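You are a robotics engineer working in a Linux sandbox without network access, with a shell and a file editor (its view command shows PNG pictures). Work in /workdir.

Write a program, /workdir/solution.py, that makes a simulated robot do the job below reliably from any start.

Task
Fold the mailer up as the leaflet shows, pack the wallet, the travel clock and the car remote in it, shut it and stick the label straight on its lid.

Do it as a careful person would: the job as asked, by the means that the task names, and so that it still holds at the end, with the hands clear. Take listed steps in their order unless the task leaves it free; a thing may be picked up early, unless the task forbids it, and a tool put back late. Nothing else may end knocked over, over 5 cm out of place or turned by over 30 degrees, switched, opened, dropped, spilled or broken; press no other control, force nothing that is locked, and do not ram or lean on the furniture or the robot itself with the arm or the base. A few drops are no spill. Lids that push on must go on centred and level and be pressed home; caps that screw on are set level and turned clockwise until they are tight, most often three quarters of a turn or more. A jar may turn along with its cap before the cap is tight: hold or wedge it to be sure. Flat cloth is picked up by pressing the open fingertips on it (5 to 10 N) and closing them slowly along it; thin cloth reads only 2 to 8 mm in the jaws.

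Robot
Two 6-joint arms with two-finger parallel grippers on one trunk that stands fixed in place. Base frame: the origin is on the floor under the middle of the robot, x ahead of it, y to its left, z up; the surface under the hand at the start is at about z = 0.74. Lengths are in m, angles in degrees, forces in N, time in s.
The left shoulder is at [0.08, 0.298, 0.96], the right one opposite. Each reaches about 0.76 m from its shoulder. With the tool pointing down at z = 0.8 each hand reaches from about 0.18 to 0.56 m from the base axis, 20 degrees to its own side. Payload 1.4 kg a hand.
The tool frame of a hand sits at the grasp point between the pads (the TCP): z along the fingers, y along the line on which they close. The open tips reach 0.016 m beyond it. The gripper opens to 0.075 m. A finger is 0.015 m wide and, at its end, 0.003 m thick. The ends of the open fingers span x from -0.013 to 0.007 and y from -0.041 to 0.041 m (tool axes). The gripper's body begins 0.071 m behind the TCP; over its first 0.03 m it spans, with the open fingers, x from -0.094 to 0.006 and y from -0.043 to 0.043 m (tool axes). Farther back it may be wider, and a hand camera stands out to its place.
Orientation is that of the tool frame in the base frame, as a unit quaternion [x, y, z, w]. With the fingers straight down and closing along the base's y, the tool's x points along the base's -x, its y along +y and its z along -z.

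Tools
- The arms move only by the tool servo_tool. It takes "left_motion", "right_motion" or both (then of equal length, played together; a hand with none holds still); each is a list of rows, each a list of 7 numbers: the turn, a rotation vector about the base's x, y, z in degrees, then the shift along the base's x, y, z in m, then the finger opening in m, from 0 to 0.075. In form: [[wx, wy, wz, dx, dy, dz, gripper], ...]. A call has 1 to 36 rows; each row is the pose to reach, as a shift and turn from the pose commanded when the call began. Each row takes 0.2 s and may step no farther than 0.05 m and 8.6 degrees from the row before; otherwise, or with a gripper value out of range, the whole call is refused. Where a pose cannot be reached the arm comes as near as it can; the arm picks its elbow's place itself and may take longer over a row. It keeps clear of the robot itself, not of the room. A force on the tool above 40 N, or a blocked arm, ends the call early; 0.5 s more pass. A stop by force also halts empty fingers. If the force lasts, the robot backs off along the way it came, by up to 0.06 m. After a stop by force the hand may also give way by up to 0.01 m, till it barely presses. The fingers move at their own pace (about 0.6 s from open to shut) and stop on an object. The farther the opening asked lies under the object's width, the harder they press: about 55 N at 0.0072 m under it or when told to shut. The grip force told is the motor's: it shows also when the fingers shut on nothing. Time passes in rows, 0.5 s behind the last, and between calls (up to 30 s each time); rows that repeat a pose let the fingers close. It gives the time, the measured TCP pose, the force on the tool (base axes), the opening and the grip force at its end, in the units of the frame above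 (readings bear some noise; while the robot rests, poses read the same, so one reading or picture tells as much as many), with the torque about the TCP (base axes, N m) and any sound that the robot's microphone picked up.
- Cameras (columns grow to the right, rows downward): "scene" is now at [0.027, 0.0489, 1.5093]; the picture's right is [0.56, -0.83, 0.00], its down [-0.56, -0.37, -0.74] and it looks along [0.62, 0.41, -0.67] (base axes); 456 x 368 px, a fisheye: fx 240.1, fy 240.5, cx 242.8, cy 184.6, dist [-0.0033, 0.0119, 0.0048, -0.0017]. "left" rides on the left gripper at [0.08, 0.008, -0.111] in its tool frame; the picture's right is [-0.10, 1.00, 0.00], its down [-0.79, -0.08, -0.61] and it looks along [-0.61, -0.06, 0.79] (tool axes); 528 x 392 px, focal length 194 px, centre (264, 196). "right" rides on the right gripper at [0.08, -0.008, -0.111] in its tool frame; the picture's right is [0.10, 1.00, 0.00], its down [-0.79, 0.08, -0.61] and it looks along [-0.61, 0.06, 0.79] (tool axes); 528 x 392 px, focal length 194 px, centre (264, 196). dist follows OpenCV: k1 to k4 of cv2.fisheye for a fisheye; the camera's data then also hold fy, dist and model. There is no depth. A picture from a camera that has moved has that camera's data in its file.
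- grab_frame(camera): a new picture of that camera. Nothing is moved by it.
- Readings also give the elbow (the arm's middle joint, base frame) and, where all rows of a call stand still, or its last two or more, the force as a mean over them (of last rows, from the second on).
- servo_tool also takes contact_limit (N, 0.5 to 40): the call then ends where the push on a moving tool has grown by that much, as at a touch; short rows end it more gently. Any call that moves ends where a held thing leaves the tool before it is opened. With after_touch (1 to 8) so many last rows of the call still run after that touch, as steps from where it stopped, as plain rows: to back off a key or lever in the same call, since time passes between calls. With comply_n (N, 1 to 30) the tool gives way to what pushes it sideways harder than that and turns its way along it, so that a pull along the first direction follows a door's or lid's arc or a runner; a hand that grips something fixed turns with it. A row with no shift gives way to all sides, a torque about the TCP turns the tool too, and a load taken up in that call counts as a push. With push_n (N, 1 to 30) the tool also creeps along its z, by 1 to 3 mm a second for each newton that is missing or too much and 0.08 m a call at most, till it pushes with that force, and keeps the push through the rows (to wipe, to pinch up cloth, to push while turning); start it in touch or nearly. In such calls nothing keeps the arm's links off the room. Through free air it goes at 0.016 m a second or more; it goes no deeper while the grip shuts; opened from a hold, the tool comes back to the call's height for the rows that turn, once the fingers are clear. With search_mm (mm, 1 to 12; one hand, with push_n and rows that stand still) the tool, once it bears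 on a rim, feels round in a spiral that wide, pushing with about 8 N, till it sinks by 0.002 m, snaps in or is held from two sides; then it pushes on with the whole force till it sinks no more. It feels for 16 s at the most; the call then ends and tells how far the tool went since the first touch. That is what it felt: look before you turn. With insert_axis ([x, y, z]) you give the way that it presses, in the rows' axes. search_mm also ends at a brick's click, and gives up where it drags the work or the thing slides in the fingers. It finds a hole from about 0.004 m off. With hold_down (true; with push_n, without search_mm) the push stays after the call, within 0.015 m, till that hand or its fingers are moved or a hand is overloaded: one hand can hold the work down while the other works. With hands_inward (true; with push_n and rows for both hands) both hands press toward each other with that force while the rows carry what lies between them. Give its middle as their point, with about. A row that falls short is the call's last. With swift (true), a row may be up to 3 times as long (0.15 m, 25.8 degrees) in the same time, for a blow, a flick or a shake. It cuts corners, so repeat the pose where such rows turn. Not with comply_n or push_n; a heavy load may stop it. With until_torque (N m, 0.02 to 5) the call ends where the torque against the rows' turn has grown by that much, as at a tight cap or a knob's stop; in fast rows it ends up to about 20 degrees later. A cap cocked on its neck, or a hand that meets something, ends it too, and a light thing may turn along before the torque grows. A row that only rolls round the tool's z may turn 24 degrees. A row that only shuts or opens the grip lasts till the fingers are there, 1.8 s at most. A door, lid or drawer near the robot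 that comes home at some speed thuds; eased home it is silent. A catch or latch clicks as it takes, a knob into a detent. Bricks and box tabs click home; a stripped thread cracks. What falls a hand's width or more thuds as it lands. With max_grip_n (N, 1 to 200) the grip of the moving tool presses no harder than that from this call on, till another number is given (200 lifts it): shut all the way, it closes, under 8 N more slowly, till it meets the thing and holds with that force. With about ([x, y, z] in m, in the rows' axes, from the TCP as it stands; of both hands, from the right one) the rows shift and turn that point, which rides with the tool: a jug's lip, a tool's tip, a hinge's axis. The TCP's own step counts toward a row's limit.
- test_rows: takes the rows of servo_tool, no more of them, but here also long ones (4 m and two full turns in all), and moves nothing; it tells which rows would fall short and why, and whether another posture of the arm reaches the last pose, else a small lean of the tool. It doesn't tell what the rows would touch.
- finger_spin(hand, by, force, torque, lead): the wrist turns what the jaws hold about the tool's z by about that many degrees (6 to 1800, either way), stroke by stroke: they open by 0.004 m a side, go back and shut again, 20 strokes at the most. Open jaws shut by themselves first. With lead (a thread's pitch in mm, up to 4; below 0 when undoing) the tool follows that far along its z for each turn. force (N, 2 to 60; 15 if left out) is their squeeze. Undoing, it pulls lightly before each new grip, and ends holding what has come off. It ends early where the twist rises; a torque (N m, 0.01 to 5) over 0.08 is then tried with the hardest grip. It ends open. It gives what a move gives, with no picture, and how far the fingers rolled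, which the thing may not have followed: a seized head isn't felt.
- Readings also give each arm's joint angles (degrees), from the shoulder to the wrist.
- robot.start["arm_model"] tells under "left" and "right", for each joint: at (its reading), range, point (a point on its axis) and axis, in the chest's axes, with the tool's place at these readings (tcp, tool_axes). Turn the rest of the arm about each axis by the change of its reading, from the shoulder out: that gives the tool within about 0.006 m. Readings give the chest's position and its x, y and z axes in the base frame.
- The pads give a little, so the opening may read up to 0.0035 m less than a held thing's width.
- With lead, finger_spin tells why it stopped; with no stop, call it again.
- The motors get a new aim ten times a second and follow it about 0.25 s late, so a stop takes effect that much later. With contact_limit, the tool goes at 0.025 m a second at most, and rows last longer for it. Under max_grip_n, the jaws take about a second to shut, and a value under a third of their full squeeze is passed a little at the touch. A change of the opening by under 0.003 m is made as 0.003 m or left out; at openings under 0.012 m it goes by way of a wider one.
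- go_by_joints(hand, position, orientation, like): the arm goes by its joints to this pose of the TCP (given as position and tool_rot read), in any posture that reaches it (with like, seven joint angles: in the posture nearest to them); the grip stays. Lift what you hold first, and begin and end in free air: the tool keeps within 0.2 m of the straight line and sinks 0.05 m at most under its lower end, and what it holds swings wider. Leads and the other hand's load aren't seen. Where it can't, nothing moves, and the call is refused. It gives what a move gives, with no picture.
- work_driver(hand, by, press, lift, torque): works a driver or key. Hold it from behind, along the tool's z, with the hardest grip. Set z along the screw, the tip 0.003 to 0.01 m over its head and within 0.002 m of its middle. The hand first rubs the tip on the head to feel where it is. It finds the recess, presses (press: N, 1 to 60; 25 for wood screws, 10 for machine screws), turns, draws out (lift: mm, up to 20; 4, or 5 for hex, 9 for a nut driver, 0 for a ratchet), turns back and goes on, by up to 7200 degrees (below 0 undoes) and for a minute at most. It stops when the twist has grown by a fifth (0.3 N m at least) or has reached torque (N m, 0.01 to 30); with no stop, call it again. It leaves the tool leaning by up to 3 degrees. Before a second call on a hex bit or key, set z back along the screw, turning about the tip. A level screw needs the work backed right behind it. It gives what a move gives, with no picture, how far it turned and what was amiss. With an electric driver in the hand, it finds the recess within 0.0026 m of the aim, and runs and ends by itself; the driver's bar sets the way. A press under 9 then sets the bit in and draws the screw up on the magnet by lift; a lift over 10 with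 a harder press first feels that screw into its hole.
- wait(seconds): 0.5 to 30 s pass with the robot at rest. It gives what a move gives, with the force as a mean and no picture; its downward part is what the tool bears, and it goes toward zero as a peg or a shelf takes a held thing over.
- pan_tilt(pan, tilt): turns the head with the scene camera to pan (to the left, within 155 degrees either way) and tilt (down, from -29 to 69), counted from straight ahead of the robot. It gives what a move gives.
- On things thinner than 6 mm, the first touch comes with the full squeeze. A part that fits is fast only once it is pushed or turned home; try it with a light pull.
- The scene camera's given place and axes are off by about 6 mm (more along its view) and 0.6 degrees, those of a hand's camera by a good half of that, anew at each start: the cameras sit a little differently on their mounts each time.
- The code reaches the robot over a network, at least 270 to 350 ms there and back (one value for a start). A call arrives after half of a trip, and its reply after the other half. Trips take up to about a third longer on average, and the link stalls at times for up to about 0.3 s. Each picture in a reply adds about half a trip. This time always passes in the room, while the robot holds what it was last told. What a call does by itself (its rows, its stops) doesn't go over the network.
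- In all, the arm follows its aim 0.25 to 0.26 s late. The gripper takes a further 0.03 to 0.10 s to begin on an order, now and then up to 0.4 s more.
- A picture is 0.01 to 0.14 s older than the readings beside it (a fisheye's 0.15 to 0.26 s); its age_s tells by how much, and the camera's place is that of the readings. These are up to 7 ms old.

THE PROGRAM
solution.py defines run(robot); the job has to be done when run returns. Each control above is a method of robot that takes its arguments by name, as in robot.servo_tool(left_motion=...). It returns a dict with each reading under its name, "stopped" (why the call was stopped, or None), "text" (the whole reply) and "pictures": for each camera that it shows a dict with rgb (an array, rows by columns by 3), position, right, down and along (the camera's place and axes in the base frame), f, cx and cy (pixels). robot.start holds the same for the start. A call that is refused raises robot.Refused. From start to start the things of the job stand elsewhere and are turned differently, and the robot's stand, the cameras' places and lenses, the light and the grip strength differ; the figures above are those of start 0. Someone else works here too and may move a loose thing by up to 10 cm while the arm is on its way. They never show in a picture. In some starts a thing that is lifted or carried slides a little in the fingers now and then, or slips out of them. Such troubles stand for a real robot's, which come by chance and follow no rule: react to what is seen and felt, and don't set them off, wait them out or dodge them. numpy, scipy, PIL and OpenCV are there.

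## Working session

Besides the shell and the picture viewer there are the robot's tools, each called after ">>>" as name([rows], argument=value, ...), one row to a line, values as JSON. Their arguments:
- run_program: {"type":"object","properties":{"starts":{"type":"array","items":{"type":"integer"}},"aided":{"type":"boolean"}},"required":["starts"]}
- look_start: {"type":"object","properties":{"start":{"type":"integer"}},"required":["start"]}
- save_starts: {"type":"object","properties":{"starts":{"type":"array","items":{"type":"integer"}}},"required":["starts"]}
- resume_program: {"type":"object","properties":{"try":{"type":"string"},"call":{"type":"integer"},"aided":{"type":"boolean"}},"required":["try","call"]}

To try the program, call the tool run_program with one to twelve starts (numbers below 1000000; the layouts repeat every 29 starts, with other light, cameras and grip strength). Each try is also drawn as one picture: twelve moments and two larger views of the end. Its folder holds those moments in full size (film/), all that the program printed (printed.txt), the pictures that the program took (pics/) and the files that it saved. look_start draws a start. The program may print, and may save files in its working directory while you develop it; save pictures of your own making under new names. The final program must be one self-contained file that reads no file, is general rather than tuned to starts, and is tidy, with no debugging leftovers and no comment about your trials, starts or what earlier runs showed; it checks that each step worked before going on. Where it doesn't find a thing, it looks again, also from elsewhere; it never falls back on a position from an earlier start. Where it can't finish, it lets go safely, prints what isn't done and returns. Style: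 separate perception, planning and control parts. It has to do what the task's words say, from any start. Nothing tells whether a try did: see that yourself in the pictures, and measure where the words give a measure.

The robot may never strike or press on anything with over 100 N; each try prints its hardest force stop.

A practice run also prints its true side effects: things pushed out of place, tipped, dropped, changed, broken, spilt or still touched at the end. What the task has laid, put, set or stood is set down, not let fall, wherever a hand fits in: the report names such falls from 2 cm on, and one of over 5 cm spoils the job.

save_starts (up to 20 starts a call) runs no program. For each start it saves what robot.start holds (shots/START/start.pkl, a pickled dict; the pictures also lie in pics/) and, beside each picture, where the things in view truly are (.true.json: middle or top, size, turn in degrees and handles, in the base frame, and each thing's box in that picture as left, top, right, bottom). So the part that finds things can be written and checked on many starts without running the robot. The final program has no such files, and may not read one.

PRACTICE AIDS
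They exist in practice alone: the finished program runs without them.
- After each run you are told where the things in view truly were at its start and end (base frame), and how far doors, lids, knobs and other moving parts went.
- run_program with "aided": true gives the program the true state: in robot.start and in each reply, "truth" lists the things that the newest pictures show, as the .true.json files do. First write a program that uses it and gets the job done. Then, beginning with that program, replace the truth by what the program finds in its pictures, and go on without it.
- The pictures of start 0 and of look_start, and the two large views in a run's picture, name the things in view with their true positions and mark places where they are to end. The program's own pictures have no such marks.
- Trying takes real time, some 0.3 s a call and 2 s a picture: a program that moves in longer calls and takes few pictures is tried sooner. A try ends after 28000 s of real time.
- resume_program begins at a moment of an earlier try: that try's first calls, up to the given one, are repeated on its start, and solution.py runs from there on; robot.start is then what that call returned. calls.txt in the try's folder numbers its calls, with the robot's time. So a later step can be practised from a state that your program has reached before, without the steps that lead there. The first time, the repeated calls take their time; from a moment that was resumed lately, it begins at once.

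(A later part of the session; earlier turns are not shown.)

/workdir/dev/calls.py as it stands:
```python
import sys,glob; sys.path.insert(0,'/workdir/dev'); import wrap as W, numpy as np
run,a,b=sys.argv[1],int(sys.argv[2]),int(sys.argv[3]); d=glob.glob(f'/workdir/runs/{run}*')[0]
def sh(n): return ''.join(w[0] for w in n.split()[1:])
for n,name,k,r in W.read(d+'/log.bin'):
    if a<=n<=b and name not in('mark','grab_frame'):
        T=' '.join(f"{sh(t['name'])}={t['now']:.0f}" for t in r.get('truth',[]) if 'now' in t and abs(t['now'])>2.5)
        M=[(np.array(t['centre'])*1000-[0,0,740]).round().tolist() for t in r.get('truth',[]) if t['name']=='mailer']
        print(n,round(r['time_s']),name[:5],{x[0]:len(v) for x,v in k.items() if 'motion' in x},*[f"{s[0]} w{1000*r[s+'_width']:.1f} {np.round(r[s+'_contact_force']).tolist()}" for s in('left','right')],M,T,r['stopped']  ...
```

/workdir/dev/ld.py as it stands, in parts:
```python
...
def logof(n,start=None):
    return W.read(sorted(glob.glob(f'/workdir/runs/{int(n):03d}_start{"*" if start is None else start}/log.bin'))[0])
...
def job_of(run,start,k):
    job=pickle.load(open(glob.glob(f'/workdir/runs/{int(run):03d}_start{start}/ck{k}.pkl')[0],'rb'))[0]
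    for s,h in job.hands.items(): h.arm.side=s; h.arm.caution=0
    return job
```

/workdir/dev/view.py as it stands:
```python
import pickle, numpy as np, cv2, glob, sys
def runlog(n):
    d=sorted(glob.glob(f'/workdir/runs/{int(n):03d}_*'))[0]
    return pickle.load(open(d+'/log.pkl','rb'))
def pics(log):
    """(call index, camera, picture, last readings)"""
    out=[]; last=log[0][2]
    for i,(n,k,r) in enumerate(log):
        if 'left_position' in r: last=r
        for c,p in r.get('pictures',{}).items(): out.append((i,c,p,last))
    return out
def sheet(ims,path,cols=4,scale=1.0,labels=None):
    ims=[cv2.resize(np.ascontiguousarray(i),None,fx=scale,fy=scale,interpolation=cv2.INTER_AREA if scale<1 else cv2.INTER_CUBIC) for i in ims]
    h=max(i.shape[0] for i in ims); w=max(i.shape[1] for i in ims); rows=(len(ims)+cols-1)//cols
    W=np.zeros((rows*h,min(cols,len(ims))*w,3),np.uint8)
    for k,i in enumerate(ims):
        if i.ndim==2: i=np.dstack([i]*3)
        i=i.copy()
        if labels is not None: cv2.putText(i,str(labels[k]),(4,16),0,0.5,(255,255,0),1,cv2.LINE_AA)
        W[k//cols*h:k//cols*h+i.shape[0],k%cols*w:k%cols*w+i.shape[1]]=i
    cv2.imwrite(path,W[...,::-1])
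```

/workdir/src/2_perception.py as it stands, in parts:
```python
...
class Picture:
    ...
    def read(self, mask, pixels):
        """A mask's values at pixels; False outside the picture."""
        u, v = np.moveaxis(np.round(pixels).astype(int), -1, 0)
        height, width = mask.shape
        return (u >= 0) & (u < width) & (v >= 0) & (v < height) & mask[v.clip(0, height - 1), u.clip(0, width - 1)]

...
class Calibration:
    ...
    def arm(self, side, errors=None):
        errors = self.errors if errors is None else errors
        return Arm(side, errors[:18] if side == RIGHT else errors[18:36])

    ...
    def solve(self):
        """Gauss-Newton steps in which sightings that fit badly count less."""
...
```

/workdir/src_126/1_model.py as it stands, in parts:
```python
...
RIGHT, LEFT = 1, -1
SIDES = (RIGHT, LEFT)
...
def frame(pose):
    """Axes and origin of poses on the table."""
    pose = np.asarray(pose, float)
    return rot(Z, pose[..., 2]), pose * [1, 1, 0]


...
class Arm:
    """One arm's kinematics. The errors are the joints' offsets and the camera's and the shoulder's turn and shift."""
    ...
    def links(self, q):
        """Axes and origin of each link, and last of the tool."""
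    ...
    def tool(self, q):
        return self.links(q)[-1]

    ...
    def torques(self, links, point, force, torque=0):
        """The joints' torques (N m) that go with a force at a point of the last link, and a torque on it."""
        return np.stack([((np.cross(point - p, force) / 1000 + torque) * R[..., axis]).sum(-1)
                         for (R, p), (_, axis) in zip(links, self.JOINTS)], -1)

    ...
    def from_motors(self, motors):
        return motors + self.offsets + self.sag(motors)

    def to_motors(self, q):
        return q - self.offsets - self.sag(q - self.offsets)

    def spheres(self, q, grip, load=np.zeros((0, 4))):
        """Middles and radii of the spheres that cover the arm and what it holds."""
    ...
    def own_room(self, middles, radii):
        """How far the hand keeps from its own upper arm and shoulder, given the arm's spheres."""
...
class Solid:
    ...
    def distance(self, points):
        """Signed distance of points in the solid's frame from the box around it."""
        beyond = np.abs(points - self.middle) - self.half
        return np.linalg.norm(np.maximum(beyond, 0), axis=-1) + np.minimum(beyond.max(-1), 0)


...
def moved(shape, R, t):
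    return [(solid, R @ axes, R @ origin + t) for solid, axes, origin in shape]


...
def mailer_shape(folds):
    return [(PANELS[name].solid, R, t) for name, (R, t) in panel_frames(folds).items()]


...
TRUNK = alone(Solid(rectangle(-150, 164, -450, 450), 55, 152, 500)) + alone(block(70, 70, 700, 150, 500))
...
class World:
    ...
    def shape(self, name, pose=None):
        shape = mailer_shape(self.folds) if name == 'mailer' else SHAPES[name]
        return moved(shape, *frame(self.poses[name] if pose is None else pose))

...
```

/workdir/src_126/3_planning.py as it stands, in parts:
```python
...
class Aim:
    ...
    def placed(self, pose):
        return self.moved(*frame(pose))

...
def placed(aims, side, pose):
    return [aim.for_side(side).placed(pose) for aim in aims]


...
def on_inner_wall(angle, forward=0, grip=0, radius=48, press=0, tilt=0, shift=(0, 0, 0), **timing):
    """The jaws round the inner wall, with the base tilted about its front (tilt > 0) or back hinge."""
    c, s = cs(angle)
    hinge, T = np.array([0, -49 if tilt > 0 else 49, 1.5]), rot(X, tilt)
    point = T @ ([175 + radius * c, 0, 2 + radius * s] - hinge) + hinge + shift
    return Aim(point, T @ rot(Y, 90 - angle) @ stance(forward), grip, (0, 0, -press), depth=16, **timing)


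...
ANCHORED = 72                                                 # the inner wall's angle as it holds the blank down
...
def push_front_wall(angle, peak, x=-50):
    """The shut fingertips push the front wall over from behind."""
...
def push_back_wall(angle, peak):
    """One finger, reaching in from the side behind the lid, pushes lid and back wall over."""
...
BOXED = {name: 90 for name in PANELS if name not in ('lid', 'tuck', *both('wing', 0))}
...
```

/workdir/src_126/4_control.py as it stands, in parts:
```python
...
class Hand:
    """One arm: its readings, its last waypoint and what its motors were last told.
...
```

```bash
cd /workdir; sed -n 431,800p src/3_planning.py
```

```text
    """The front finger on the tuck flap, the other behind the lid."""
    c, s = cs(angle)
    point = lid_points(0, angle, radius, 0)[0] + [ramp(angle, [50, 90], [2, 0]), 0] + off * cs(angle)
    force = effort * ramp(angle, [38, 70], [1, 5.5])
    return across_lid(point, ramp(angle, [60, 115], [0, -8]), 75, (-0.8 * force * c, -force * s), lean=ramp(angle, [35, 100], [52, 48]))


def fold_tuck():
    return [push_tuck(15, 0, 20, 85).but(pace=20), push_tuck(38, 0, 15).but(pace=20, dwell=2), *sweep(push_tuck, 40, 140, pace=8, dwell=3),
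            *sweep(lambda a: push_tuck(a, 0), 130, 80, 10, pace=8), push_tuck(80, 0, 8, 34).but(dwell=2),
            *sweep(lambda a: push_tuck(a, ramp(a, [80, 120], [0, 0.5]), radius=34), 80, 115, pace=8, dwell=2)]


def clasp_lid(lid, wider=0, push=0):
    """The jaws round the V of lid and tuck flap."""
    on_flap, on_lid = lid_points(lid, 122, 34, 22)
    across = on_lid - on_flap
    return across_lid(on_flap, bearing(*across), np.hypot(*across) + wider, (0.3 * push, -push - ramp(lid, [0, 20], [0, 4])),
                      lean=ramp(lid, [5, 50], [48, 28]))


def push_lid(lid, press, forward=0, grip=60):
    return across_lid(lid_points(lid, 0, 0, 24)[1], forward, grip, (0, -press), finger=-1)


def lower_lid():
    return sweep(clasp_lid, 5, 70, pace=8, dwell=2)


def press_lid_home(press=12):
    return [push_lid(70, 4, 20, 38), push_lid(70, 4, 10, 48), push_lid(70, 4), *sweep(lambda a: push_lid(a, 6), 75, 90, pace=5),
            push_lid(90, press).but(dwell=3), push_lid(90, 0), push_lid(90, 0).shifted((0, 0, 50))]


def watch_points():
    """Places beside the mailer from which a hand's camera sees it whole, the best first."""
    return [Aim(point, stance(*angles), 75, pace=30, dwell=2)
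            for point, angles in (((200, 15, 165), (18, 45, 62)), ((210, -40, 190), (30, 35, 45)), ((180, 30, 210), (10, 30, 80)))]


# ---- The items and the label -----------------------------------------------------------------------------------------

# Where each item lies in the box, and the leads of the fingers with which it can be put there.
PACKING = {'remote': (np.eye(3), np.array([38, 3, 7.]), (40,)),
           'clock': (np.eye(3), np.array([-28, 3, 7.]), (40,)),
           'wallet': (rot(X, 13) @ rot(Z, -90), np.array([0, 9, 31.]), (20, 10, 28, 0))}
ANY_LEAD = (20, 30, 10, 40, 0, -12, -24)


def grasp(name, forward):
    """The jaws across an item, in its frame."""
    return Aim((0, 0.3 * forward, ramp(forward, [-24, -6, 12, 40], [9, 5.5, 5.5, 8.5])), stance(forward), min(ITEM_SIZES[name][0] + 24, 75))


def load_of(name, forward):
    """Spheres in the tool's frame that cover an item in the jaws."""
    (R, p), (width, length, height) = grasp(name, forward).tool, ITEM_SIZES[name]
    middles = np.array([(x * (width / 2 - 10), y * (length / 2 - 10), height / 2) for x in (-1, 0, 1) for y in (-1, -1 / 3, 1 / 3, 1)])
    return np.c_[(middles - p) @ R, np.full(len(middles), 14.)]


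def take_up(hold):
    return [hold.drawn_back(70, dwell=2), hold.drawn_back(12), hold.but(pace=4, dwell=1), hold.but(grip=0, dwell=3),
            hold.shifted((0, 0, 35), grip=0)]


def is_gripped(name, width):
    """Whether an opening of the jaws fits an item. The wallet squashes."""
    return -10 < width - ITEM_SIZES[name][0] < 5


def put_down(hold, width):
    return [hold.shifted((0, 0, 35), grip=0), hold.but(grip=0, pace=7, dwell=2), hold.but(grip=width + 12, dwell=3),
            hold.drawn_back(70, grip=width + 12, pace=15)]


def put_in_box(name, forward):
    R, t, _ = PACKING[name]
    hold, loose = grasp(name, forward).moved(R, t).but(grip=0), ITEM_SIZES[name][0] + 5
    over = hold.shifted((0, -8, 86 - t[2]), pace=15)
    return [over.shifted((0, -70, 25)), over.but(dwell=1), hold.but(pace=8, dwell=2), hold.but(grip=loose, dwell=3),
            over.but(grip=loose, pace=10), over.shifted((0, -70, 25), grip=loose, pace=20)]


def rake(axes, start, end):
    """A fingertip on top of an item draws it over the table."""
    top, way = Aim((*start[:2], 16), axes), np.r_[end[:2] - start[:2], 0]
    pulls = [top.shifted(share * way, force=2 * unit(way) - [0, 0, 5]) for share in np.linspace(0, 1, 11)[1:]]
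    return [top.shifted((0, 0, 35)), top, top.but(force=np.array([0, 0, -5.]), dwell=1), *pulls, pulls[-1].but(dwell=1),
            top.shifted(way), top.shifted(way + [0, 0, 40])]


def peel_label(pinch):
    """In the label's frame: the lower finger goes under its free end, and the jaws shut on that and lift it off the feeder."""
    def at(y, up, grip=0, **timing):
        return Aim((0, y, FEEDER_HEIGHT + up), stance(42, *pinch), grip, finger=np.sign(pinch[1]), **timing)

    return [at(-61, 45, 44, dwell=2), at(-46, -14, 44), at(-36, -14, 36, pace=5), at(-27, -13, 30, pace=4, dwell=2),
            at(-24, -6, 20, dwell=2), at(-21, 1, 12, dwell=2), at(-20, 5, dwell=3), at(-16, 25, pace=3), at(-16, 40, pace=3),
            at(-24, 80, pace=5)]


# The leans and yaws with which the right hand can pinch the label, the best first.
PINCHES = ((0, 90), (24, -90), (18, -90), (-12, 90), (12, 90), (16, -90), (12, -90))
LABEL_SPOT = 15
LID_TOP = 74
LABEL_LOAD = np.array([[0, 0, 40, 42.]])


def over_lid(pinch, y, z, grip=0, **timing):
    return Aim((LABEL_SPOT, y, z), stance(58, *pinch), grip, finger=np.sign(pinch[1]), **timing)


def lay_label(pinch):
    at = partial(over_lid, pinch)
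    return [at(-9, 160), at(-9, 120, dwell=2), at(-9, 106, pace=3), at(-14, 96, pace=3), at(-18, 86, pace=3), at(-19, 80, pace=3, dwell=1)]


def leave_label(pinch):
    at = partial(over_lid, pinch)
    return [at(-19, 80, 8, dwell=3), at(-43, 79, 8, pace=3), at(-70, 110, 8)]


def dab(x, y, press):
    at = Aim((x, y, LID_TOP), stance(0, 35, 90))
    return [at.shifted((0, 0, 25), pace=15), at, at.but(force=np.array([0., 0, -press]), dwell=2)]


def pin_label():
    return dab(10 - LABEL_SPOT, 26, 8)


def press_label():
    """In the label's frame: dabs all over it, row by row from the end that lies down first."""
    aims = []
    for row, y in enumerate((27, 14, 0, -14, -27)):
        for x in (22, 0, -22)[::(-1) ** row]:
            over, down, pressed = dab(x, y, 10)
            aims += [down.shifted((0, 0, 10)), down, pressed, down, down.shifted((0, 0, 10))]
    return [aims[0].shifted((0, 0, 25)), *aims, over]


# ---- Where the work is done ------------------------------------------------------------------------------------------

USUAL_PLACE = np.array([410., 35, -90])
POSE_WEIGHTS = np.array([1, 1, 4])
Stage = namedtuple('Stage', 'outline rests waypoints')


def both(name, angle):
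    return {part(side, name): angle for side in SIDES}


BOXED = {name: 90 for name in PANELS if name not in ('lid', 'tuck', *both('wing', 0))}


def landmarks(aims, spacing=22):
    """A few waypoints that stand for many: the outermost first, till every other one is near one of them."""
    marks = np.array([np.r_[aim.tool[1], 90 * aim.axes.ravel(), 2 * aim.force, aim.grip / 2] for aim in aims])
    chosen = [np.linalg.norm(marks - marks.mean(0), axis=1).argmax()]
    while (apart := cdist(marks, marks[chosen]).min(1)).max() > spacing:
        chosen.append(apart.argmax())
    return [aims[n] for n in chosen]


def work_stages(pinch):
    """For each stage: points on the mailer's edges, the points that the table has to bear and the hands' waypoints."""
    def by(sides, *manoeuvres):
        return [(side, aim.for_side(side)) for aim in landmarks(sum(manoeuvres, [])) for side in sides]

    def stage(folds, rests, waypoints):
        return Stage(edge_points(mailer_shape(folds), 6), np.c_[rectangle(*rests), np.zeros(4)], waypoints)

    base, hold, raised = (-98, 98, -49, 49), hold_inner_wall(47), both('inner', 47)
    front = by(SIDES, hold_front_wall(80))
    stages = {'prise': stage({}, (-256, 256, -47, 47), by(SIDES, hold_far_outer_wall(), prise_inner_wall(), hold)),
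              'front': stage(raised, (-95, 95, -66, 120), by(SIDES, hold, tilt_base('front'))),
              'back': stage({**raised, 'front': 35}, (-95, 95, -30, 120), by(SIDES, hold, tilt_base('back'))),
              'walls': stage({**raised, 'front': 30, 'back': 25}, base, by([RIGHT], hold_inner_wall(47, ANCHORED, 12)) + by(SIDES, hold)
                             + by([LEFT], push_front_wall(35, 148), push_back_wall(30, 148)) + front)}
    for side in SIDES:
        stages[NAME[side]] = stage({**raised, 'front': 80, 'back': 80}, base, front + by([-side], hold_tuck(78, 5, 9)) + by(
            [side], fold_back_ear(150), fold_front_ear(145), push_lid_back(87, 5), hoist_side(47), roll_side(), press_roll(33, 9), leave_roll()))
    packing = [(side, aim) for name, side in zip(PACKING, (RIGHT, LEFT, LEFT)) for aim in put_in_box(name, PACKING[name][2][0])]
    stages['pack'] = stage(BOXED, base, packing + front)
    stages['shut'] = stage(BOXED, base, by(SIDES, hold_tuck(87, -2), fold_wing(160)) + by([LEFT], hold_wing(87), pin_label()) + front
                           + by([RIGHT], crease_tuck(), fold_tuck(), lower_lid(), press_lid_home(), lay_label(pinch), leave_label(pinch)))
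    return stages


class Planner:
    """Chooses where the mailer and the items are to lie, and how they get there."""

    HUB = np.array([[0., 35, 0]])       # the point of the flat blank round which the fingers press to move it

    def __init__(self, world, hands):
        self.world, self.hands = world, hands
        self.pinch, self.stages, self.places = None, {}, {}

    def room(self, side, aims, obstacles):
        return np.min([room_for(self.hands[side].arm, aim, obstacles) for aim in aims], axis=0)

    def stage_room(self, name, poses):
        stage, furniture = self.stages[name], self.world.furniture()
        room = np.minimum(clearance(to_world(poses, stage.outline), 0, furniture),
                          2 * self.world.inside_table(to_world(poses, stage.rests)).min(1))
        for side, aim in stage.waypoints:
            live = room > 0
            if live.any():
                room[live] = np.minimum(room[live], self.room(side, [aim.placed(poses[live])], furniture))
        return room.clip(max=24)

    def plan_places(self):
        """The mailer stays where it is from stage to stage, as long as that leaves room."""
        label, others = self.world.poses['label'], self.world.furniture(but=('feeder', 'label'))
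        self.pinch = max(PINCHES, key=lambda pinch: min(self.room(RIGHT, placed(peel_label(pinch), RIGHT, label), others), 11))
        self.stages = work_stages(self.pinch)
        grid = np.array(list(itertools.product(range(335, 480, 15), range(-85, 240, 20), range(-114, -65, 8))), float)
        place = USUAL_PLACE
        for name in self.stages:
            if self.stage_room(name, place[None])[0] < 16:
                room = self.stage_room(name, grid)
                if room.max() <= 0:
                    raise Trouble('there is no room to work on the table')
                ways = cdist(grid * POSE_WEIGHTS, [place * POSE_WEIGHTS, USUAL_PLACE * POSE_WEIGHTS]).sum(1)
                place = grid[np.argmax(np.where(room > 0, room - 0.02 * ways, -np.inf))]
            self.places[name] = place

    def is_placed(self, name):
        """Whether the mailer lies near enough to its place for a stage."""
        poses = np.array([self.world.poses['mailer'], self.places[name]])
        here, there = self.stage_room(name, poses)
        return here > max(min(there - 6, 10), 0) and np.linalg.norm(pose_change(*poses) * POSE_WEIGHTS) < 45

    def blank_route(self):
        """Closely spaced poses by which the flat blank gets to its first place."""
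        start, furniture, outline = self.world.poses['mailer'], self.world.furniture(), self.stages['prise'].outline

        def room(poses):
            hub = to_world(poses, self.HUB)[:, 0]
            return np.min([clearance(to_world(poses, outline), 0, furniture), self.world.inside_table(hub) - 50,
                           540 - hub[:, 0], hub[:, 0] - 240, 260 - np.abs(hub[:, 1])], axis=0)

        change, random = pose_change(start, self.places['prise']), np.random.default_rng(0)
        for margin, extra in itertools.product((20, 8), (0, -360 * np.sign(change[2]))):
            goal = start + change + [0, 0, extra]
            samples = start + random.uniform(0, 1, (300, 1)) * (goal - start) + random.normal(0, (70, 70, 15), (300, 3))
            route = find_route(start, goal, samples, room, POSE_WEIGHTS, margin)
            if route is not None:
                return np.vstack([start, *(poses_between(a, b) for a, b in zip(route, route[1:]))])
        raise Trouble('the blank cannot be brought to where it is to be folded')

    def drag_stroke(self, route):
        """The waypoints by which two fingertips take the blank along as much of a route as they can, and its pose then."""
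        route = route[np.maximum.accumulate(np.abs(route[:, 2] - route[0, 2])) < 66]
        across = np.r_[cs(-90 - (route[:, 2].min() + route[:, 2].max()) / 2), 0]
        plans, furniture = {}, self.world.furniture()
        for side in SIDES:
            choices = [drag(side, to_world(route, self.HUB + radius * side * across)[:, 0]) for radius in (120, 100, 80)]
            plans[side] = max(choices, key=lambda aims: min(self.room(side, aims, furniture), 10))
        return plans, route[-1]

    def work_space(self, names, route):
        """Spheres that cover what the mailer and the hands take up low over the table in some stages and on a route."""
        clouds = [to_world(self.places[name], self.stages[name].outline) for name in names]
        clouds += [to_world(pose, self.stages['prise'].outline) for pose in route]
        balls = [np.c_[np.vstack(clouds), np.full(sum(map(len, clouds)), 10.)]]
        for name in names:
            for side, aim in self.stages[name].waypoints:
                arm = self.hands[side].arm
                balls.append(np.column_stack(arm.spheres(arm.solve(*aim.placed(self.places[name]).tool), aim.grip)))
        balls = np.vstack(balls)
        balls = balls[balls[:, 2] - balls[:, 3] < 35]
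        return balls[:, :3], balls[:, 3]

    def grasps(self, name, pose, leads, obstacles, need=8):
        """The grasps (side, lead, turn of the item's frame) that have room at a pose of an item, the best first."""
        found = []
        for side, (rank, lead), turn in itertools.product(SIDES, enumerate(leads), (0, 180)):
            room = self.room(side, take_up(grasp(name, lead).placed(pose + [0, 0, turn])), obstacles)
            if room > need:
                facing = cs(pose[2] + turn + 90) @ unit(pose[:2] - self.hands[side].arm.base[:2])
                found.append((min(room, 25) - rank + 6 * facing - side * pose[1] / 40, side, lead, turn))
        return [choice[1:] for choice in sorted(found, reverse=True)]

    def resting_place(self, name, side, lead, turn, space):
        """The nearest pose, out of the way if it can be, at which a grasp can set an item down and it can be taken to be packed."""
        world, base, outline = self.world, self.hands[side].arm.base, edge_points(SHAPES[name], 4)
        poses = np.array([(x, y, bearing(x - base[0], y - base[1]) - 90 + twist)
                          for x in range(220, 600, 25) for y in -side * np.arange(100, 700, 25) for twist in (0, -30, 30)])
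        others, box = world.obstacles(but=(name, 'mailer')), moved(mailer_shape(BOXED), *frame(self.places['pack']))
        again = [aim for twist in (-14, 14) for aim in take_up(grasp(name, PACKING[name][2][0]).placed(poses + [0, 0, twist]))]
        room = np.min([self.room(side, again, others + box) - 8,
                       self.room(side, take_up(grasp(name, lead).placed(poses)), others),
                       clearance(to_world(poses, outline), 0, others) - 30, world.inside_table(poses) - 60], axis=0)
        poses = poses[(room > 10) & (np.linalg.norm(poses[:, :2] - world.poses[name][:2], axis=1) > 25)]
        order = np.argsort(np.linalg.norm(pose_change(world.poses[name] + [0, 0, turn], poses) * [1, 1, 0.7], axis=1))
        for margin in (45, 22):
            for pose in poses[order]:
                if clearance(*space, world.shape(name, pose)) > margin:
                    return pose
        handy = poses[order][clearance(to_world(poses[order], outline), 0, world.shape('mailer')) > 20]
        return handy[0] if len(handy) else None

    def raking(self, name):
        """The hand and its axes that draw an item to where the jaws can take it, or else nearer, and its pose then."""
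        start, obstacles = self.world.poses[name], self.world.obstacles(but=(name,))
        side = min(SIDES, key=lambda side: np.linalg.norm(start[:2] - self.hands[side].arm.base[:2]))
        heading = bearing(*(start[:2] - self.hands[side].arm.base[:2]))
        slants = [stance(lead, 0, side * yaw, heading - 90 + side * swing)
                  for lead, yaw, swing in itertools.product((15, 0, 30, -15, 42, -28, 52, 58, 62), (0, -90, 90), (0, -12, -24))]
        slants = [axes for axes in slants if is_off_table(rake(axes, start, start)[1])]
        part_way = None
        for margin, distance, swerve in itertools.product((10, -20), range(70, 350, 35), (0, -12, 12, -25, 25, -50, 50, -90, 90, 180)):
            end = start - np.r_[distance * cs(heading + swerve), 0]
            way = to_world(poses_between(start, end)[1:], edge_points(SHAPES[name], 4))
            if clearance(way, 0, obstacles).min() < margin or self.world.inside_table(end) < 60:
                continue
            room = self.room(side, rake(np.array(slants), start, end), obstacles).clip(max=18)
            if room.max() > 5 and self.grasps(name, end, ANY_LEAD, obstacles, 14):
                return side, slants[room.argmax()], end
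            if room.max() > 5 and margin > 0 and abs(swerve) < 30 and distance < 150:
                part_way = side, slants[room.argmax()], end
        if part_way is None:
            raise Trouble(f'the {name} is out of reach')
        return part_way

    def calibration_views(self, side, count=8):
        """Views of the flat blank that between them tell most about an arm's errors, in a handy order."""
        arm, random = self.hands[side].arm, np.random.default_rng(1)
        spots = to_world(self.world.poses['mailer'], random.uniform((-70, -30, 0), (70, 110, 0), (600, 3)))
        forward, lean, yaw, height = random.uniform((-20, -25, -60, 130), (45, 50, 130, 230), (600, 4)).T
        axes = stance(forward, side * lean, side * yaw, -90)
        sight = axes @ [-0.2, 0, 0.98]
        points = spots + sight * (height / sight[:, 2])[:, None] - axes @ [50, 0, 0]
        views = [Aim((*point[:2], z), R, 75, depth=16, dwell=2) for point, z, R in zip(points, height, axes)]
        batch = views[0].but(point=np.array([view.point for view in views]), axes=axes)
        usable = np.flatnonzero((self.room(side, [batch], self.world.obstacles()) > 25) & (sight[:, 2] < -0.6))
        q = arm.solve(*batch.tool)
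        R, p = arm.camera(q[usable])
        nudged = [Arm(side, errors) for errors in np.diag(Calibration.ARM_SPREAD)]
        slopes = np.stack([np.hstack([5 * turn_between(R, R1), p1 - p])
                           for R1, p1 in (other.camera(q[usable] + other.offsets) for other in nudged)], -1)
        gains, known, chosen = np.swapaxes(slopes, 1, 2) @ slopes, np.eye(18), []
        for _ in range(min(count, len(usable))):
            best = np.linalg.slogdet(known + gains)[1].argmax()
            known, gains[best] = known + gains[best], 0
            chosen.append(usable[best])
        tour = [min(chosen, key=lambda n: sight[n, 2])] if chosen else []
        while len(tour) < len(chosen):
            tour.append(min((n for n in chosen if n not in tour), key=lambda n: np.abs(q[n] - q[tour[-1]]).max()))
        return [views[n] for n in tour]

    def watch_point(self, side):
        pose, obstacles = self.world.poses['mailer'], self.world.obstacles()
        pose = np.r_[pose[:2], np.clip(wrap(pose[2] + 90), -15, 15) - 90]
        return next((aim for aim in placed(watch_points(), side, pose) if self.room(side, [aim], obstacles) > 12), parked(side))
```

```bash
cd /workdir; sed -n 48,75p runs/126_start23/dev.txt | cut -c1-220; python dev/calls.py 126_start23 345 352 | cut -c1-400; grep -h "leant" runs/1[12]*/dev.txt | cut -c1-100 | head -30
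```

```text
312   906    STOP stopped in row 33 (left hand): the held thing left the tool; the commanded pose is now the measured one
315   913    STOP stopped in row 5 (left hand): the held thing left the tool; the commanded pose is now the measured one
317   921    NOTE heard click
317   921    press left 30 9.4 F28 i89.2 b89.1 2
326   941 look [] [ 379.   -3. -101.] moved [-6. -0. -2.] true  | est fr=88 ba=87 | err [ 0.6 -0.3 -0.2]  sh 0.64 0.1s 
326   941 == 8 pack the remote
335   966 look [] [421.  34. -91.] moved [-4. -1. -1.] true fr=91 ba=90 | est  | err [ 0.6 -1.8  0.2]  sh 0.64 0.1s 
340   976 look [] [422.  35. -90.] moved [0. 3. 1.] true  | est fr=89 ba=88 | err [ 0.8 -0.7 -0.6]  sh 0.69 0.1s 
343   988 > put_aside remote
346   994 close remote True 0.77 scene err [-6.  -5.   5.3] err [-3.  -4.2  0.4]
348  1000 > carry remote 1 [ 366. -181.    9.] w 33.0
349  1006    NOTE the right forearm leant on something, up to 10 N 
349  1006    STOP stopped in row 11 (right hand): the arm was blocked; the commanded pose is now the measured one
349  1006    INTERRUPTED stopped in row 11 (right hand): the arm was blocked; the commanded pose is now the measured one
349  1006 > back_off
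350  1008    NOTE the right forearm leant on something, up to 6 N 
350  1008    STOP stopped in row 6 (right hand): the force on the tool changed by as much as was asked; the commanded pose now l
359  1026 look [] [424.  40. -89.] moved [0. 6. 2.] true  | est fr=90 ba=88 | err [ 0.5 -1.3  0.1]  sh 0.71 0.1s 
360  1026 in box remote False 0.0 [200.3 -52.    8. ] -48 tilt 0 [0.74, 0.756]
365  1043 close remote True 0.78 scene err [-6.  -6.8 -0.8] err [-6.4 -5.6  2.8]
367  1050 > carry remote 1 [432.   1.  94.] w 33.4
374  1071 look [] [424.  40. -89.] moved [-0.  1. -0.] true  | est fr=90 ba=88 | err [ 0.9 -0.9  0.2]  sh 0.73 0.1s 
375  1071 in box remote True 0.3 [40.4  9.6 11. ] 89 tilt 0 [0.743, 0.759]
375  1071 == 9 pack the clock
380  1088 close clock True 0.96 scene err [ 3.7  4.8 -0.7] err [ 1.6  3.1 -0.3]
382  1095 > carry clock -1 [431.  67.  94.] w 49.1
389  1120 look [] [424.  40. -89.] moved [-1.  1. -0.] true  | est fr=89 ba=88 | err [-0.2  0.  -0.2]  sh 0.67 0.1s 
390  1120 in box clock True 0.51 [-28.2  -5.   11. ] -90 tilt 0 [0.743, 0.759]
345 994 servo {'r': 17} l w75.0 [-1.0, 0.0, -1.0] r w58.0 [0.0, 1.0, 1.0] [[427.0, 38.0, 1.0]] rfe=89 rwt=90 row=90 riw=89 rbe=89 fw=91 bw=90 
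347 999 servo {'r': 17} l w75.0 [-0.0, -0.0, -0.0] r w33.0 [1.0, -1.0, 0.0] [[427.0, 38.0, 1.0]] rfe=89 riw=89 rwt=90 rbe=89 fw=91 bw=90 liw=89 
348 1000 servo {'r': 4} l w75.0 [1.0, -0.0, 1.0] r w33.0 [0.0, 0.0, -1.0] [[427.0, 38.0, 1.0]] rfe=89 rwt=90 riw=89 rbe=89 fw=91 bw=90 
349 1006 servo {'r': 12} l w75.0 [-0.0, -0.0, 1.0] r w33.0 [2.0, 1.0, -1.0] [[428.0, 39.0, 1.0]] rfe=89 rwt=90 riw=89 rbe=89 fw=91 bw=90 stopped in row 11 (right hand): the arm was blocked; the commanded pose is now the measured one
350 1008 servo {'r': 10} l w75.0 [-0.0, 0.0, -0.0] r w33.0 [-0.0, 0.0, -0.0] [[427.0, 39.0, 1.0]] rfe=89 rwt=90 riw=89 rbe=89 fw=91 bw=90 stopped in row 6 (right hand): the force on the tool changed by as much as was asked; the commanded pose now lies on the row's line, as far along as the tool got
351 1012 servo {'r': 13} l w75.0 [0.0, 0.0, 1.0] r w47.0 [-3.0, -2.0, 0.0] [[428.0, 43.0, 1.0]] rwt=90 rfe=89 riw=89 rbe=89 fw=91 bw=90 
352 1015 servo {'l': 9} l w75.0 [0.0, -1.0, 0.0] r w47.0 [-1.0, -1.0, 1.0] [[428.0, 43.0, 1.0]] rwt=90 rfe=89 riw=89 rbe=89 fw=91 bw=90 
249   706    NOTE the right forearm leant on something, up to 7 N 
349  1006    NOTE the right forearm leant on something, up to 10 N 
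350  1008    NOTE the right forearm leant on something, up to 6 N 
408  1141    NOTE the right wrist leant on something, up to 8 N 
```

```bash
cd /workdir/dev; grep -l "leant" ../runs/1[12]*/dev.txt; cat > l1.py <<'E'
from ld import *
log=logof(126,23); job=job_of(126,23,8); H={s:Hand(s) for s in SIDES}; cal=job.eyes.calibration
for i,n,k,r in log:
    if n=='mark' or not 343<=i<=367 or 'left_position' not in r: continue
    for h in H.values(): h.read(r)
    a=cal.arm(RIGHT); q=a.from_motors(H[RIGHT].motors); m,rad=a.spheres(q,33)
    box=moved(mailer_shape(BOXED),*frame((424,38,-89)))
    def cl(shape):
        d=np.min([s.distance((m-t)@R)-rad for s,R,t in shape],axis=0); return d.min().round(),d.argmin()
    print(i,n,q.round(),a.tool(q)[1].round(),'trunk',cl(TRUNK),'box',cl(box),'feeder',cl(job.world.shape('feeder')),'own',a.own_room(m,rad).round(), r['right_contact_force'])
    if i==349:
        print(r['text'][-700:]); print(np.array(k['right_motion']).round(3))
print(job.poses)
E
python l1.py
```

```text
../runs/115_start24/dev.txt
../runs/126_start23/dev.txt
../runs/126_start68/dev.txt
345 servo_tool [ 37.  35. 105.  65.   0.  -0.] [ 252. -153.   87.] trunk (np.float64(56.0), np.int64(0)) box (np.float64(46.0), np.int64(18)) feeder (np.float64(127.0), np.int64(62)) own 78.0 [0.2, 1.0, 1.1]
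347 servo_tool [ 35.  41. 114.  50.  -2.   3.] [ 233. -169.   24.] trunk (np.float64(23.0), np.int64(36)) box (np.float64(18.0), np.int64(18)) feeder (np.float64(112.0), np.int64(19)) own 88.0 [0.8, -0.8, 0.0]
348 servo_tool [ 35.  35. 113.  56.  -2.   2.] [ 235. -168.   59.] trunk (np.float64(41.0), np.int64(36)) box (np.float64(54.0), np.int64(18)) feeder (np.float64(113.0), np.int64(19)) own 76.0 [0.0, 0.0, -1.3]
349 servo_tool [ 28.  49.  84.  68.   7. -14.] [ 360. -178.   66.] trunk (np.float64(50.0), np.int64(0)) box (np.float64(-8.0), np.int64(17)) feeder (np.float64(52.0), np.int64(55)) own 117.0 [2.5, 1.3, -0.9]Traceback (most recent call last):
  File "/workdir/dev/l1.py", line 12, in <module>
    print(r['text'][-700:]); print(np.array(k['right_motion']).round(3))
          ~^^^^^^^^
KeyError: 'text'
```

```bash
cd /workdir; grep -B6 -A4 leant runs/126_start68/dev.txt | cut -c1-200; grep -B4 -A4 leant runs/115_start24/dev.txt | cut -c1-200; python dev/calls.py 126_start68 245 282 | cut -c1-260; grep places runs/126_start68/dev.txt
```

```text
384  1069 == 8 pack the remote
393  1095 look [] [422.  13. -91.] moved [-3. -2. -1.] true ba=89 fr=90 | est  | err [ 0.8 -1.4 -0.5]  sh 0.62 0.1s 
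398  1104 look [] [423.  15. -90.] moved [0. 3. 1.] true  | est ba=90 li=-4 fr=90 | err [-0.  -0.5 -1. ]  sh 0.75 0.1s 
401  1115 > put_aside remote
404  1123 close remote True 0.82 scene err [ 0.4 -4.7  8.3] err [ 1.6 -3.6 -0.5]
406  1130 > carry remote 1 [ 390. -230.    9.] w 33.1
408  1141    NOTE the right wrist leant on something, up to 8 N 
414  1155 look [] [432.  26. -84.] moved [ 9. 12.  7.] true  | est ba=90 fr=90 | err [-0.7 -0.8 -0.7]  sh 0.77 0.1s 
415  1155 in box remote False 0.0 [242.6 -54.7   8. ] -57 tilt 0 [0.74, 0.756]
420  1171 close remote True 0.77 scene err [-6.1 -4.8  8.4] err [-7.7 -6.1  4.3]
422  1177 > carry remote 1 [442. -12.  94.] w 33.6
234   650    STOP stopped in row 5 (right hand): the held thing left the tool; the commanded pose is now the measured one
240   676    NOTE heard click
247   696 look [] [375.  34. -81.] moved [1. 1. 0.] true li=54 | est ba=87 fr=91 li=6 | err [ 1.2 -0.3 -0.3] rt=5 ri=-4 sh 0.70 0.1s 
247   696 == 7 build the left side
249   706    NOTE the right forearm leant on something, up to 7 N 
255   713 look [] [403.  14. -98.] moved [23. 19. -0.] true fr=90 li=54 ba=89 li=5 | est  | err [-23.2 -18.7   0.1] rt=5 ri=-4 sh 0.59 0.6s LOST
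259   720 look [] [403.  14. -98.] moved [23. 19. -0.] true fr=90 ba=89 li=5 | est li=55 | err [-0.7  3.3  0.2] rt=5 ri=-4 sh 0.63 0.1s 
259   720    INTERRUPTED the left hand cannot reach that far
259   720 > back_off
245 656 servo {'l': 6} l w2.2 [0.0, -0.0, 17.0] r w74.9 [-1.0, 0.0, -1.0] [[384.0, 13.0, 2.0]] fw=90 bw=81 l=6 lwt=3 riw=52 
249 662 servo {'r': 16} l w2.2 [0.0, -0.0, 17.0] r w0.0 [1.0, 0.0, 0.0] [[384.0, 13.0, 2.0]] fw=90 bw=81 riw=52 l=6 rbe=86 
250 670 servo {'r': 36} l w2.2 [0.0, -1.0, 17.0] r w0.0 [0.0, -2.0, 1.0] [[384.0, 13.0, 2.0]] rfe=137 fw=90 rbe=86 bw=81 riw=52 l=6 
251 672 servo {'r': 6} l w2.2 [-0.0, 0.0, 17.0] r w0.0 [1.0, -0.0, 1.0] [[384.0, 13.0, 2.0]] rfe=154 fw=90 rbe=86 bw=81 riw=52 l=6 
252 673 servo {'r': 3} l w2.2 [-1.0, 0.0, 18.0] r w0.0 [0.0, 0.0, 0.0] [[384.0, 13.0, 2.0]] rfe=150 fw=90 rbe=86 bw=81 riw=52 l=6 
253 674 servo {'r': 3} l w2.2 [0.0, -1.0, 16.0] r w0.0 [-1.0, 1.0, 1.0] [[384.0, 13.0, 2.0]] rfe=147 fw=90 rbe=86 bw=81 riw=52 l=6 
254 676 servo {'r': 3} l w2.2 [-1.0, 0.0, 16.0] r w0.0 [-1.0, -0.0, 0.0] [[384.0, 13.0, 2.0]] rfe=142 fw=90 rbe=86 bw=81 riw=52 l=6 
255 679 wait {} l w2.2 [-0.0, -1.0, 17.0] r w0.0 [0.0, -1.0, -0.0] [[384.0, 13.0, 2.0]] rfe=142 fw=90 rbe=86 bw=81 riw=52 l=6 
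256 682 servo {'r': 15} l w2.2 [-1.0, -0.0, 17.0] r w0.0 [1.0, 1.0, -4.0] [[384.0, 13.0, 2.0]] fw=90 rfe=84 rbe=86 riw=52 bw=81 l=6 
257 687 servo {'r': 17} l w2.2 [-0.0, -1.0, 18.0] r w74.6 [-1.0, 0.0, 0.0] [[384.0, 13.0, 2.0]] fw=90 bw=81 l=6 rfe=84 riw=52 lwt=3 
261 691 servo {'r': 12} l w2.2 [-0.0, 0.0, 16.0] r w29.8 [-0.0, 1.0, 0.0] [[384.0, 13.0, 2.0]] fw=90 riw=52 bw=81 l=6 rfe=84 lwt=3 
262 700 servo {'r': 36} l w2.2 [-0.0, -0.0, 17.0] r w2.2 [-0.0, -3.0, 0.0] [[385.0, 13.0, 2.0]] riw=37 fw=90 row=64 rbe=86 rfe=87 bw=80 l=6 
263 704 servo {'r': 17} l w2.2 [-0.0, -1.0, 17.0] r w30.0 [-0.0, 0.0, -2.0] [[385.0, 13.0, 2.0]] fw=90 riw=49 bw=80 l=6 row=30 rbe=86 rfe=84 
264 708 servo {'r': 15} l w2.2 [-1.0, -1.0, 17.0] r w74.4 [-1.0, 1.0, -0.0] [[385.0, 13.0, 2.0]] fw=90 riw=49 bw=80 l=6 rfe=84 lwt=3 
268 713 servo {'r': 12} l w2.2 [-1.0, -0.0, 16.0] r w19.9 [1.0, 1.0, 0.0] [[385.0, 13.0, 2.0]] fw=90 riw=49 bw=80 l=6 rfe=84 lwt=3 
269 721 servo {'r': 36} l w2.2 [-0.0, 0.0, 16.0] r w53.0 [-0.0, -1.0, -2.0] [[385.0, 13.0, 1.0]] riw=82 fw=90 row=70 rfe=88 rbe=86 bw=80 l=6 
270 727 servo {'r': 36} l w2.2 [0.0, -0.0, 1.0] r w22.1 [0.0, 0.0, 0.0] [[386.0, 12.0, 2.0]] riw=129 row=90 rbe=90 rfe=90 fw=90 bw=80 l=6 stopped in row 28 (right hand): the held thing left the tool; the commanded pose is now the measured one
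271 729 servo {'r': 5, 'l': 5} l w2.2 [-3.0, 0.0, 17.0] r w19.7 [-2.0, -3.0, 6.0] [[386.0, 13.0, 1.0]] riw=128 row=90 rbe=90 rfe=90 fw=90 bw=80 l=6 
272 731 servo {'r': 15} l w2.2 [-0.0, -1.0, 0.0] r w14.9 [-0.0, -1.0, 0.0] [[386.0, 13.0, 2.0]] riw=125 row=90 rbe=90 rfe=90 fw=90 bw=80 l=6 stopped in row 4 (right hand): the held thing left the tool; the commanded pose is now the measured one
273 733 servo {'r': 5, 'l': 5} l w2.2 [-3.0, 1.0, 18.0] r w14.6 [-3.0, -1.0, 3.0] [[386.0, 13.0, 1.0]] riw=124 row=90 rbe=90 rfe=90 fw=90 bw=80 l=6 
274 736 servo {'r': 11} l w2.2 [-0.0, -0.0, 16.0] r w14.4 [-1.0, 0.0, 7.0] [[386.0, 13.0, 1.0]] row=90 riw=122 rbe=90 rfe=90 fw=90 bw=80 l=6 
275 742 servo {'l': 23} l w64.1 [3.0, -2.0, -0.0] r w14.4 [-1.0, 0.0, 7.0] [[386.0, 13.0, 2.0]] row=90 riw=121 rbe=90 rfe=90 bw=80 fw=89 l=6 liw=51 
276 745 servo {'l': 10} l w30.0 [-2.0, -1.0, -0.0] r w14.4 [-1.0, 0.0, 8.0] [[386.0, 13.0, 2.0]] row=90 riw=120 rbe=90 rfe=90 bw=80 fw=89 l=6 
277 746 go_by {} l w30.0 [-1.0, 1.0, -1.0] r w14.4 [-1.0, -0.0, 7.0] [[386.0, 13.0, 2.0]] row=90 riw=120 rbe=90 rfe=90 bw=80 fw=88 l=6 
278 751 servo {'l': 21} l w2.2 [2.0, 1.0, 8.0] r w14.4 [-1.0, 0.0, 8.0] [[386.0, 13.0, 1.0]] row=90 riw=120 rbe=90 rfe=90 bw=83 l=9 fw=87 
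279 756 servo {'r': 28} l w2.2 [-0.0, -0.0, 0.0] r w8.4 [0.0, -0.0, 3.0] [[391.0, 13.0, 3.0]] row=90 riw=110 rbe=90 rfe=90 bw=83 l=8 fw=87 stopped in row 17 (right hand): the held thing left the tool; the commanded pose is now the measured one
280 758 servo {'r': 5, 'l': 5} l w2.2 [0.0, 1.0, -0.0] r w8.4 [-1.0, -2.0, 4.0] [[392.0, 14.0, 2.0]] row=90 riw=109 rbe=90 rfe=90 bw=83 l=7 fw=87 stopped in row 5 (right hand): the force on the tool passed its limit at 40 N (the readings are from after the sto
281 762 servo {'r': 13} l w2.2 [-0.0, 0.0, -0.0] r w22.3 [3.0, 2.0, -4.0] [[371.0, 7.0, 6.0]] rfe=89 riw=104 row=88 tf=5 rbe=89 fw=86 l=6 bw=82 
282 765 servo {'l': 13} l w16.1 [0.0, -0.0, -1.0] r w22.3 [1.0, -0.0, -1.0] [[371.0, 6.0, 5.0]] rfe=89 riw=103 row=88 rbe=89 fw=86 bw=82 l=6 
 95   203 places (16, -90) {'prise': (410, 35, -90), 'front': (410, 35, -90), 'back': (410, 35, -90), 'walls': (410, -45, -82), 'right': (380, 15, -82), 'left': (380, -85, -98), 'pack': (425, 15, -90), 'shut': (410, -45, -90)}
```

```bash
cd /workdir/dev; python calls.py 126_start69 176 186 | cut -c1-200; grep places ../runs/126_start69/dev.txt; cat > l2.py <<'E'
from ld import *
job=job_of(126,69,5); R_,L_=job.hands[RIGHT].arm,job.hands[LEFT].arm
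def sp(arm,a,nom):
    q=arm.solve(*a.tool)
    if nom: q=arm.to_motors(q+arm.GIVE*arm.torques(arm.links(q),a.point,a.force,a.torque)); arm=Arm(arm.side)
    return arm.spheres(q,a.grip)
for pose in ((423,-42,-73),(410,-45,-82),(410,-5,-82),(410,35,-90),(410,-85,-74)):
    h=on_inner_wall(ANCHORED,press=12).placed(pose); m,r=sp(R_,h,1)
    for f in (push_front_wall(36,149),push_back_wall(28,149)):
        o=[]
        for a in placed(f,LEFT,pose):
            m2,r2=sp(L_,a,1); d=cdist(m,m2)-r[:,None]-r2; o.append((int(d.min()),np.unravel_index(d.argmin(),d.shape)))
        print(pose,[x[0] for x in o],min(o)[1])
E
python l2.py
```

```text
177 489 servo {'l': 14} l w0.0 [-1.0, 3.0, -0.0] r w2.1 [1.0, -1.0, 11.0] [[424.0, -42.0, 2.0]] riw=71 fw=36 bw=81 l=6 
178 497 servo {'l': 36} l w0.0 [2.0, -7.0, 2.0] r w2.1 [-2.0, 0.0, 10.0] [[426.0, -41.0, 2.0]] riw=71 fw=116 bw=81 l=6 
179 499 servo {'l': 9} l w0.0 [-4.0, 1.0, 6.0] r w2.1 [-0.0, 0.0, 12.0] [[426.0, -41.0, 2.0]] riw=71 fw=138 rfe=-3 bw=81 l=6 
180 501 servo {'l': 3} l w0.0 [-5.0, 0.0, 6.0] r w2.1 [-2.0, 0.0, 12.0] [[426.0, -41.0, 2.0]] riw=71 fw=140 rfe=-7 bw=81 l=6 
181 502 servo {'l': 3} l w0.0 [-4.0, 1.0, 6.0] r w2.1 [-2.0, 0.0, 11.0] [[426.0, -41.0, 2.0]] riw=71 fw=141 rfe=-10 bw=81 l=6 lfe=-10 
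182 504 servo {'l': 3} l w0.0 [-3.0, -4.0, 8.0] r w2.1 [-0.0, 0.0, 12.0] [[426.0, -41.0, 1.0]] riw=71 fw=143 rfe=-13 bw=81 l=6 lfe=-13 
183 510 wait {} l w0.0 [-2.0, -2.0, 8.0] r w2.1 [-0.0, -0.0, 11.0] [[427.0, -41.0, 1.0]] riw=71 fw=144 rfe=-15 bw=81 l=6 lfe=-15 
184 515 servo {'l': 18} l w0.0 [0.0, 1.0, -1.0] r w2.1 [-0.0, 0.0, 11.0] [[427.0, -41.0, 2.0]] riw=71 fw=85 l=6 bw=81 
185 518 servo {'l': 13} l w14.1 [-0.0, -1.0, -0.0] r w2.1 [-0.0, 0.0, 11.0] [[427.0, -41.0, 2.0]] riw=71 fw=85 l=6 bw=81 
186 522 servo {'r': 13} l w14.1 [0.0, 0.0, -0.0] r w16.2 [-5.0, 0.0, -0.0] [[424.0, -50.0, 2.0]] riw=54 fw=85 l=6 bw=80 
 89   190 places (0, 90) {'prise': (395, 35, -82), 'front': (395, 35, -82), 'back': (395, 35, -82), 'walls': (425, -45, -74), 'right': (380, 55, -82), 'left': (380, -45, -98), 'pack': (425, 15, -90), 'shut': (425, -25, -90)}
(423, -42, -73) [7, 38, 47, 48, 49, 49, 48, 49, 50, 53, 50, 48, 46, 45, 45, 45, 45, 45, 46, 47, 49, 50, 51, 51, 49, 48, 48, 46, 44, 43, 45, 45, 47, 52, 49, 8] (np.int64(3), np.int64(18))
(423, -42, -73) [285, 236, 233, 228, 223, 219, 217, 216, 217, 219, 222, 227, 231, 235, 235, 236, 233, 229, 223, 219, 215, 212, 207, 204, 200, 199, 200, 203, 196, 197, 199, 202, 207, 212, 216, 219, 224, 232, 234, 237, 236, 234, 234, 337] (np.int64(3), np.int64(51))
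(410, -45, -82) [47, 74, 84, 83, 82, 82, 82, 82, 83, 78, 74, 71, 68, 66, 66, 65, 64, 64, 63, 60, 58, 56, 53, 51, 50, 48, 49, 53, 58, 62, 65, 67, 70, 76, 81, 47] (np.int64(3), np.int64(18))
(410, -45, -82) [287, 238, 235, 230, 225, 221, 218, 217, 218, 219, 222, 227, 231, 234, 239, 238, 234, 232, 232, 233, 235, 237, 241, 240, 238, 236, 236, 239, 233, 235, 237, 239, 237, 235, 234, 232, 232, 233, 236, 241, 238, 234, 233, 338] (np.int64(21), np.int64(52))
(410, -5, -82) [68, 90, 85, 83, 82, 81, 81, 81, 82, 81, 78, 75, 73, 71, 69, 68, 67, 66, 63, 61, 58, 56, 54, 52, 50, 49, 49, 54, 58, 63, 67, 71, 74, 79, 81, 65] (np.int64(30), np.int64(51))
(410, -5, -82) [288, 240, 237, 231, 226, 222, 220, 218, 219, 220, 223, 228, 230, 234, 239, 238, 234, 231, 231, 232, 234, 237, 242, 244, 245, 247, 250, 250, 244, 242, 241, 241, 239, 235, 232, 231, 231, 233, 236, 241, 238, 233, 233, 339] (np.int64(21), np.int64(52))
(410, 35, -90) [99, 91, 87, 85, 83, 83, 82, 83, 83, 83, 83, 80, 78, 75, 73, 71, 69, 67, 64, 62, 60, 57, 55, 54, 52, 50, 51, 55, 59, 64, 69, 73, 78, 84, 83, 92] (np.int64(30), np.int64(51))
(410, 35, -90) [291, 244, 240, 232, 226, 221, 218, 218, 219, 221, 226, 230, 234, 236, 241, 242, 237, 234, 232, 232, 234, 236, 241, 246, 247, 249, 252, 251, 246, 245, 244, 243, 238, 235, 233, 232, 233, 235, 239, 245, 240, 236, 237, 342] (np.int64(18), np.int64(52))
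(410, -85, -74) [-8, 30, 40, 39, 39, 40, 41, 44, 48, 50, 52, 51, 49, 47, 47, 47, 46, 46, 47, 48, 49, 52, 52, 50, 49, 47, 49, 46, 45, 45, 47, 48, 51, 50, 45, -7] (np.int64(3), np.int64(18))
(410, -85, -74) [285, 235, 232, 227, 222, 218, 216, 215, 216, 218, 221, 226, 231, 231, 230, 230, 223, 215, 208, 202, 197, 192, 188, 186, 183, 181, 180, 182, 177, 179, 182, 186, 188, 193, 198, 203, 211, 218, 227, 232, 232, 233, 233, 337] (np.int64(2), np.int64(51))
```

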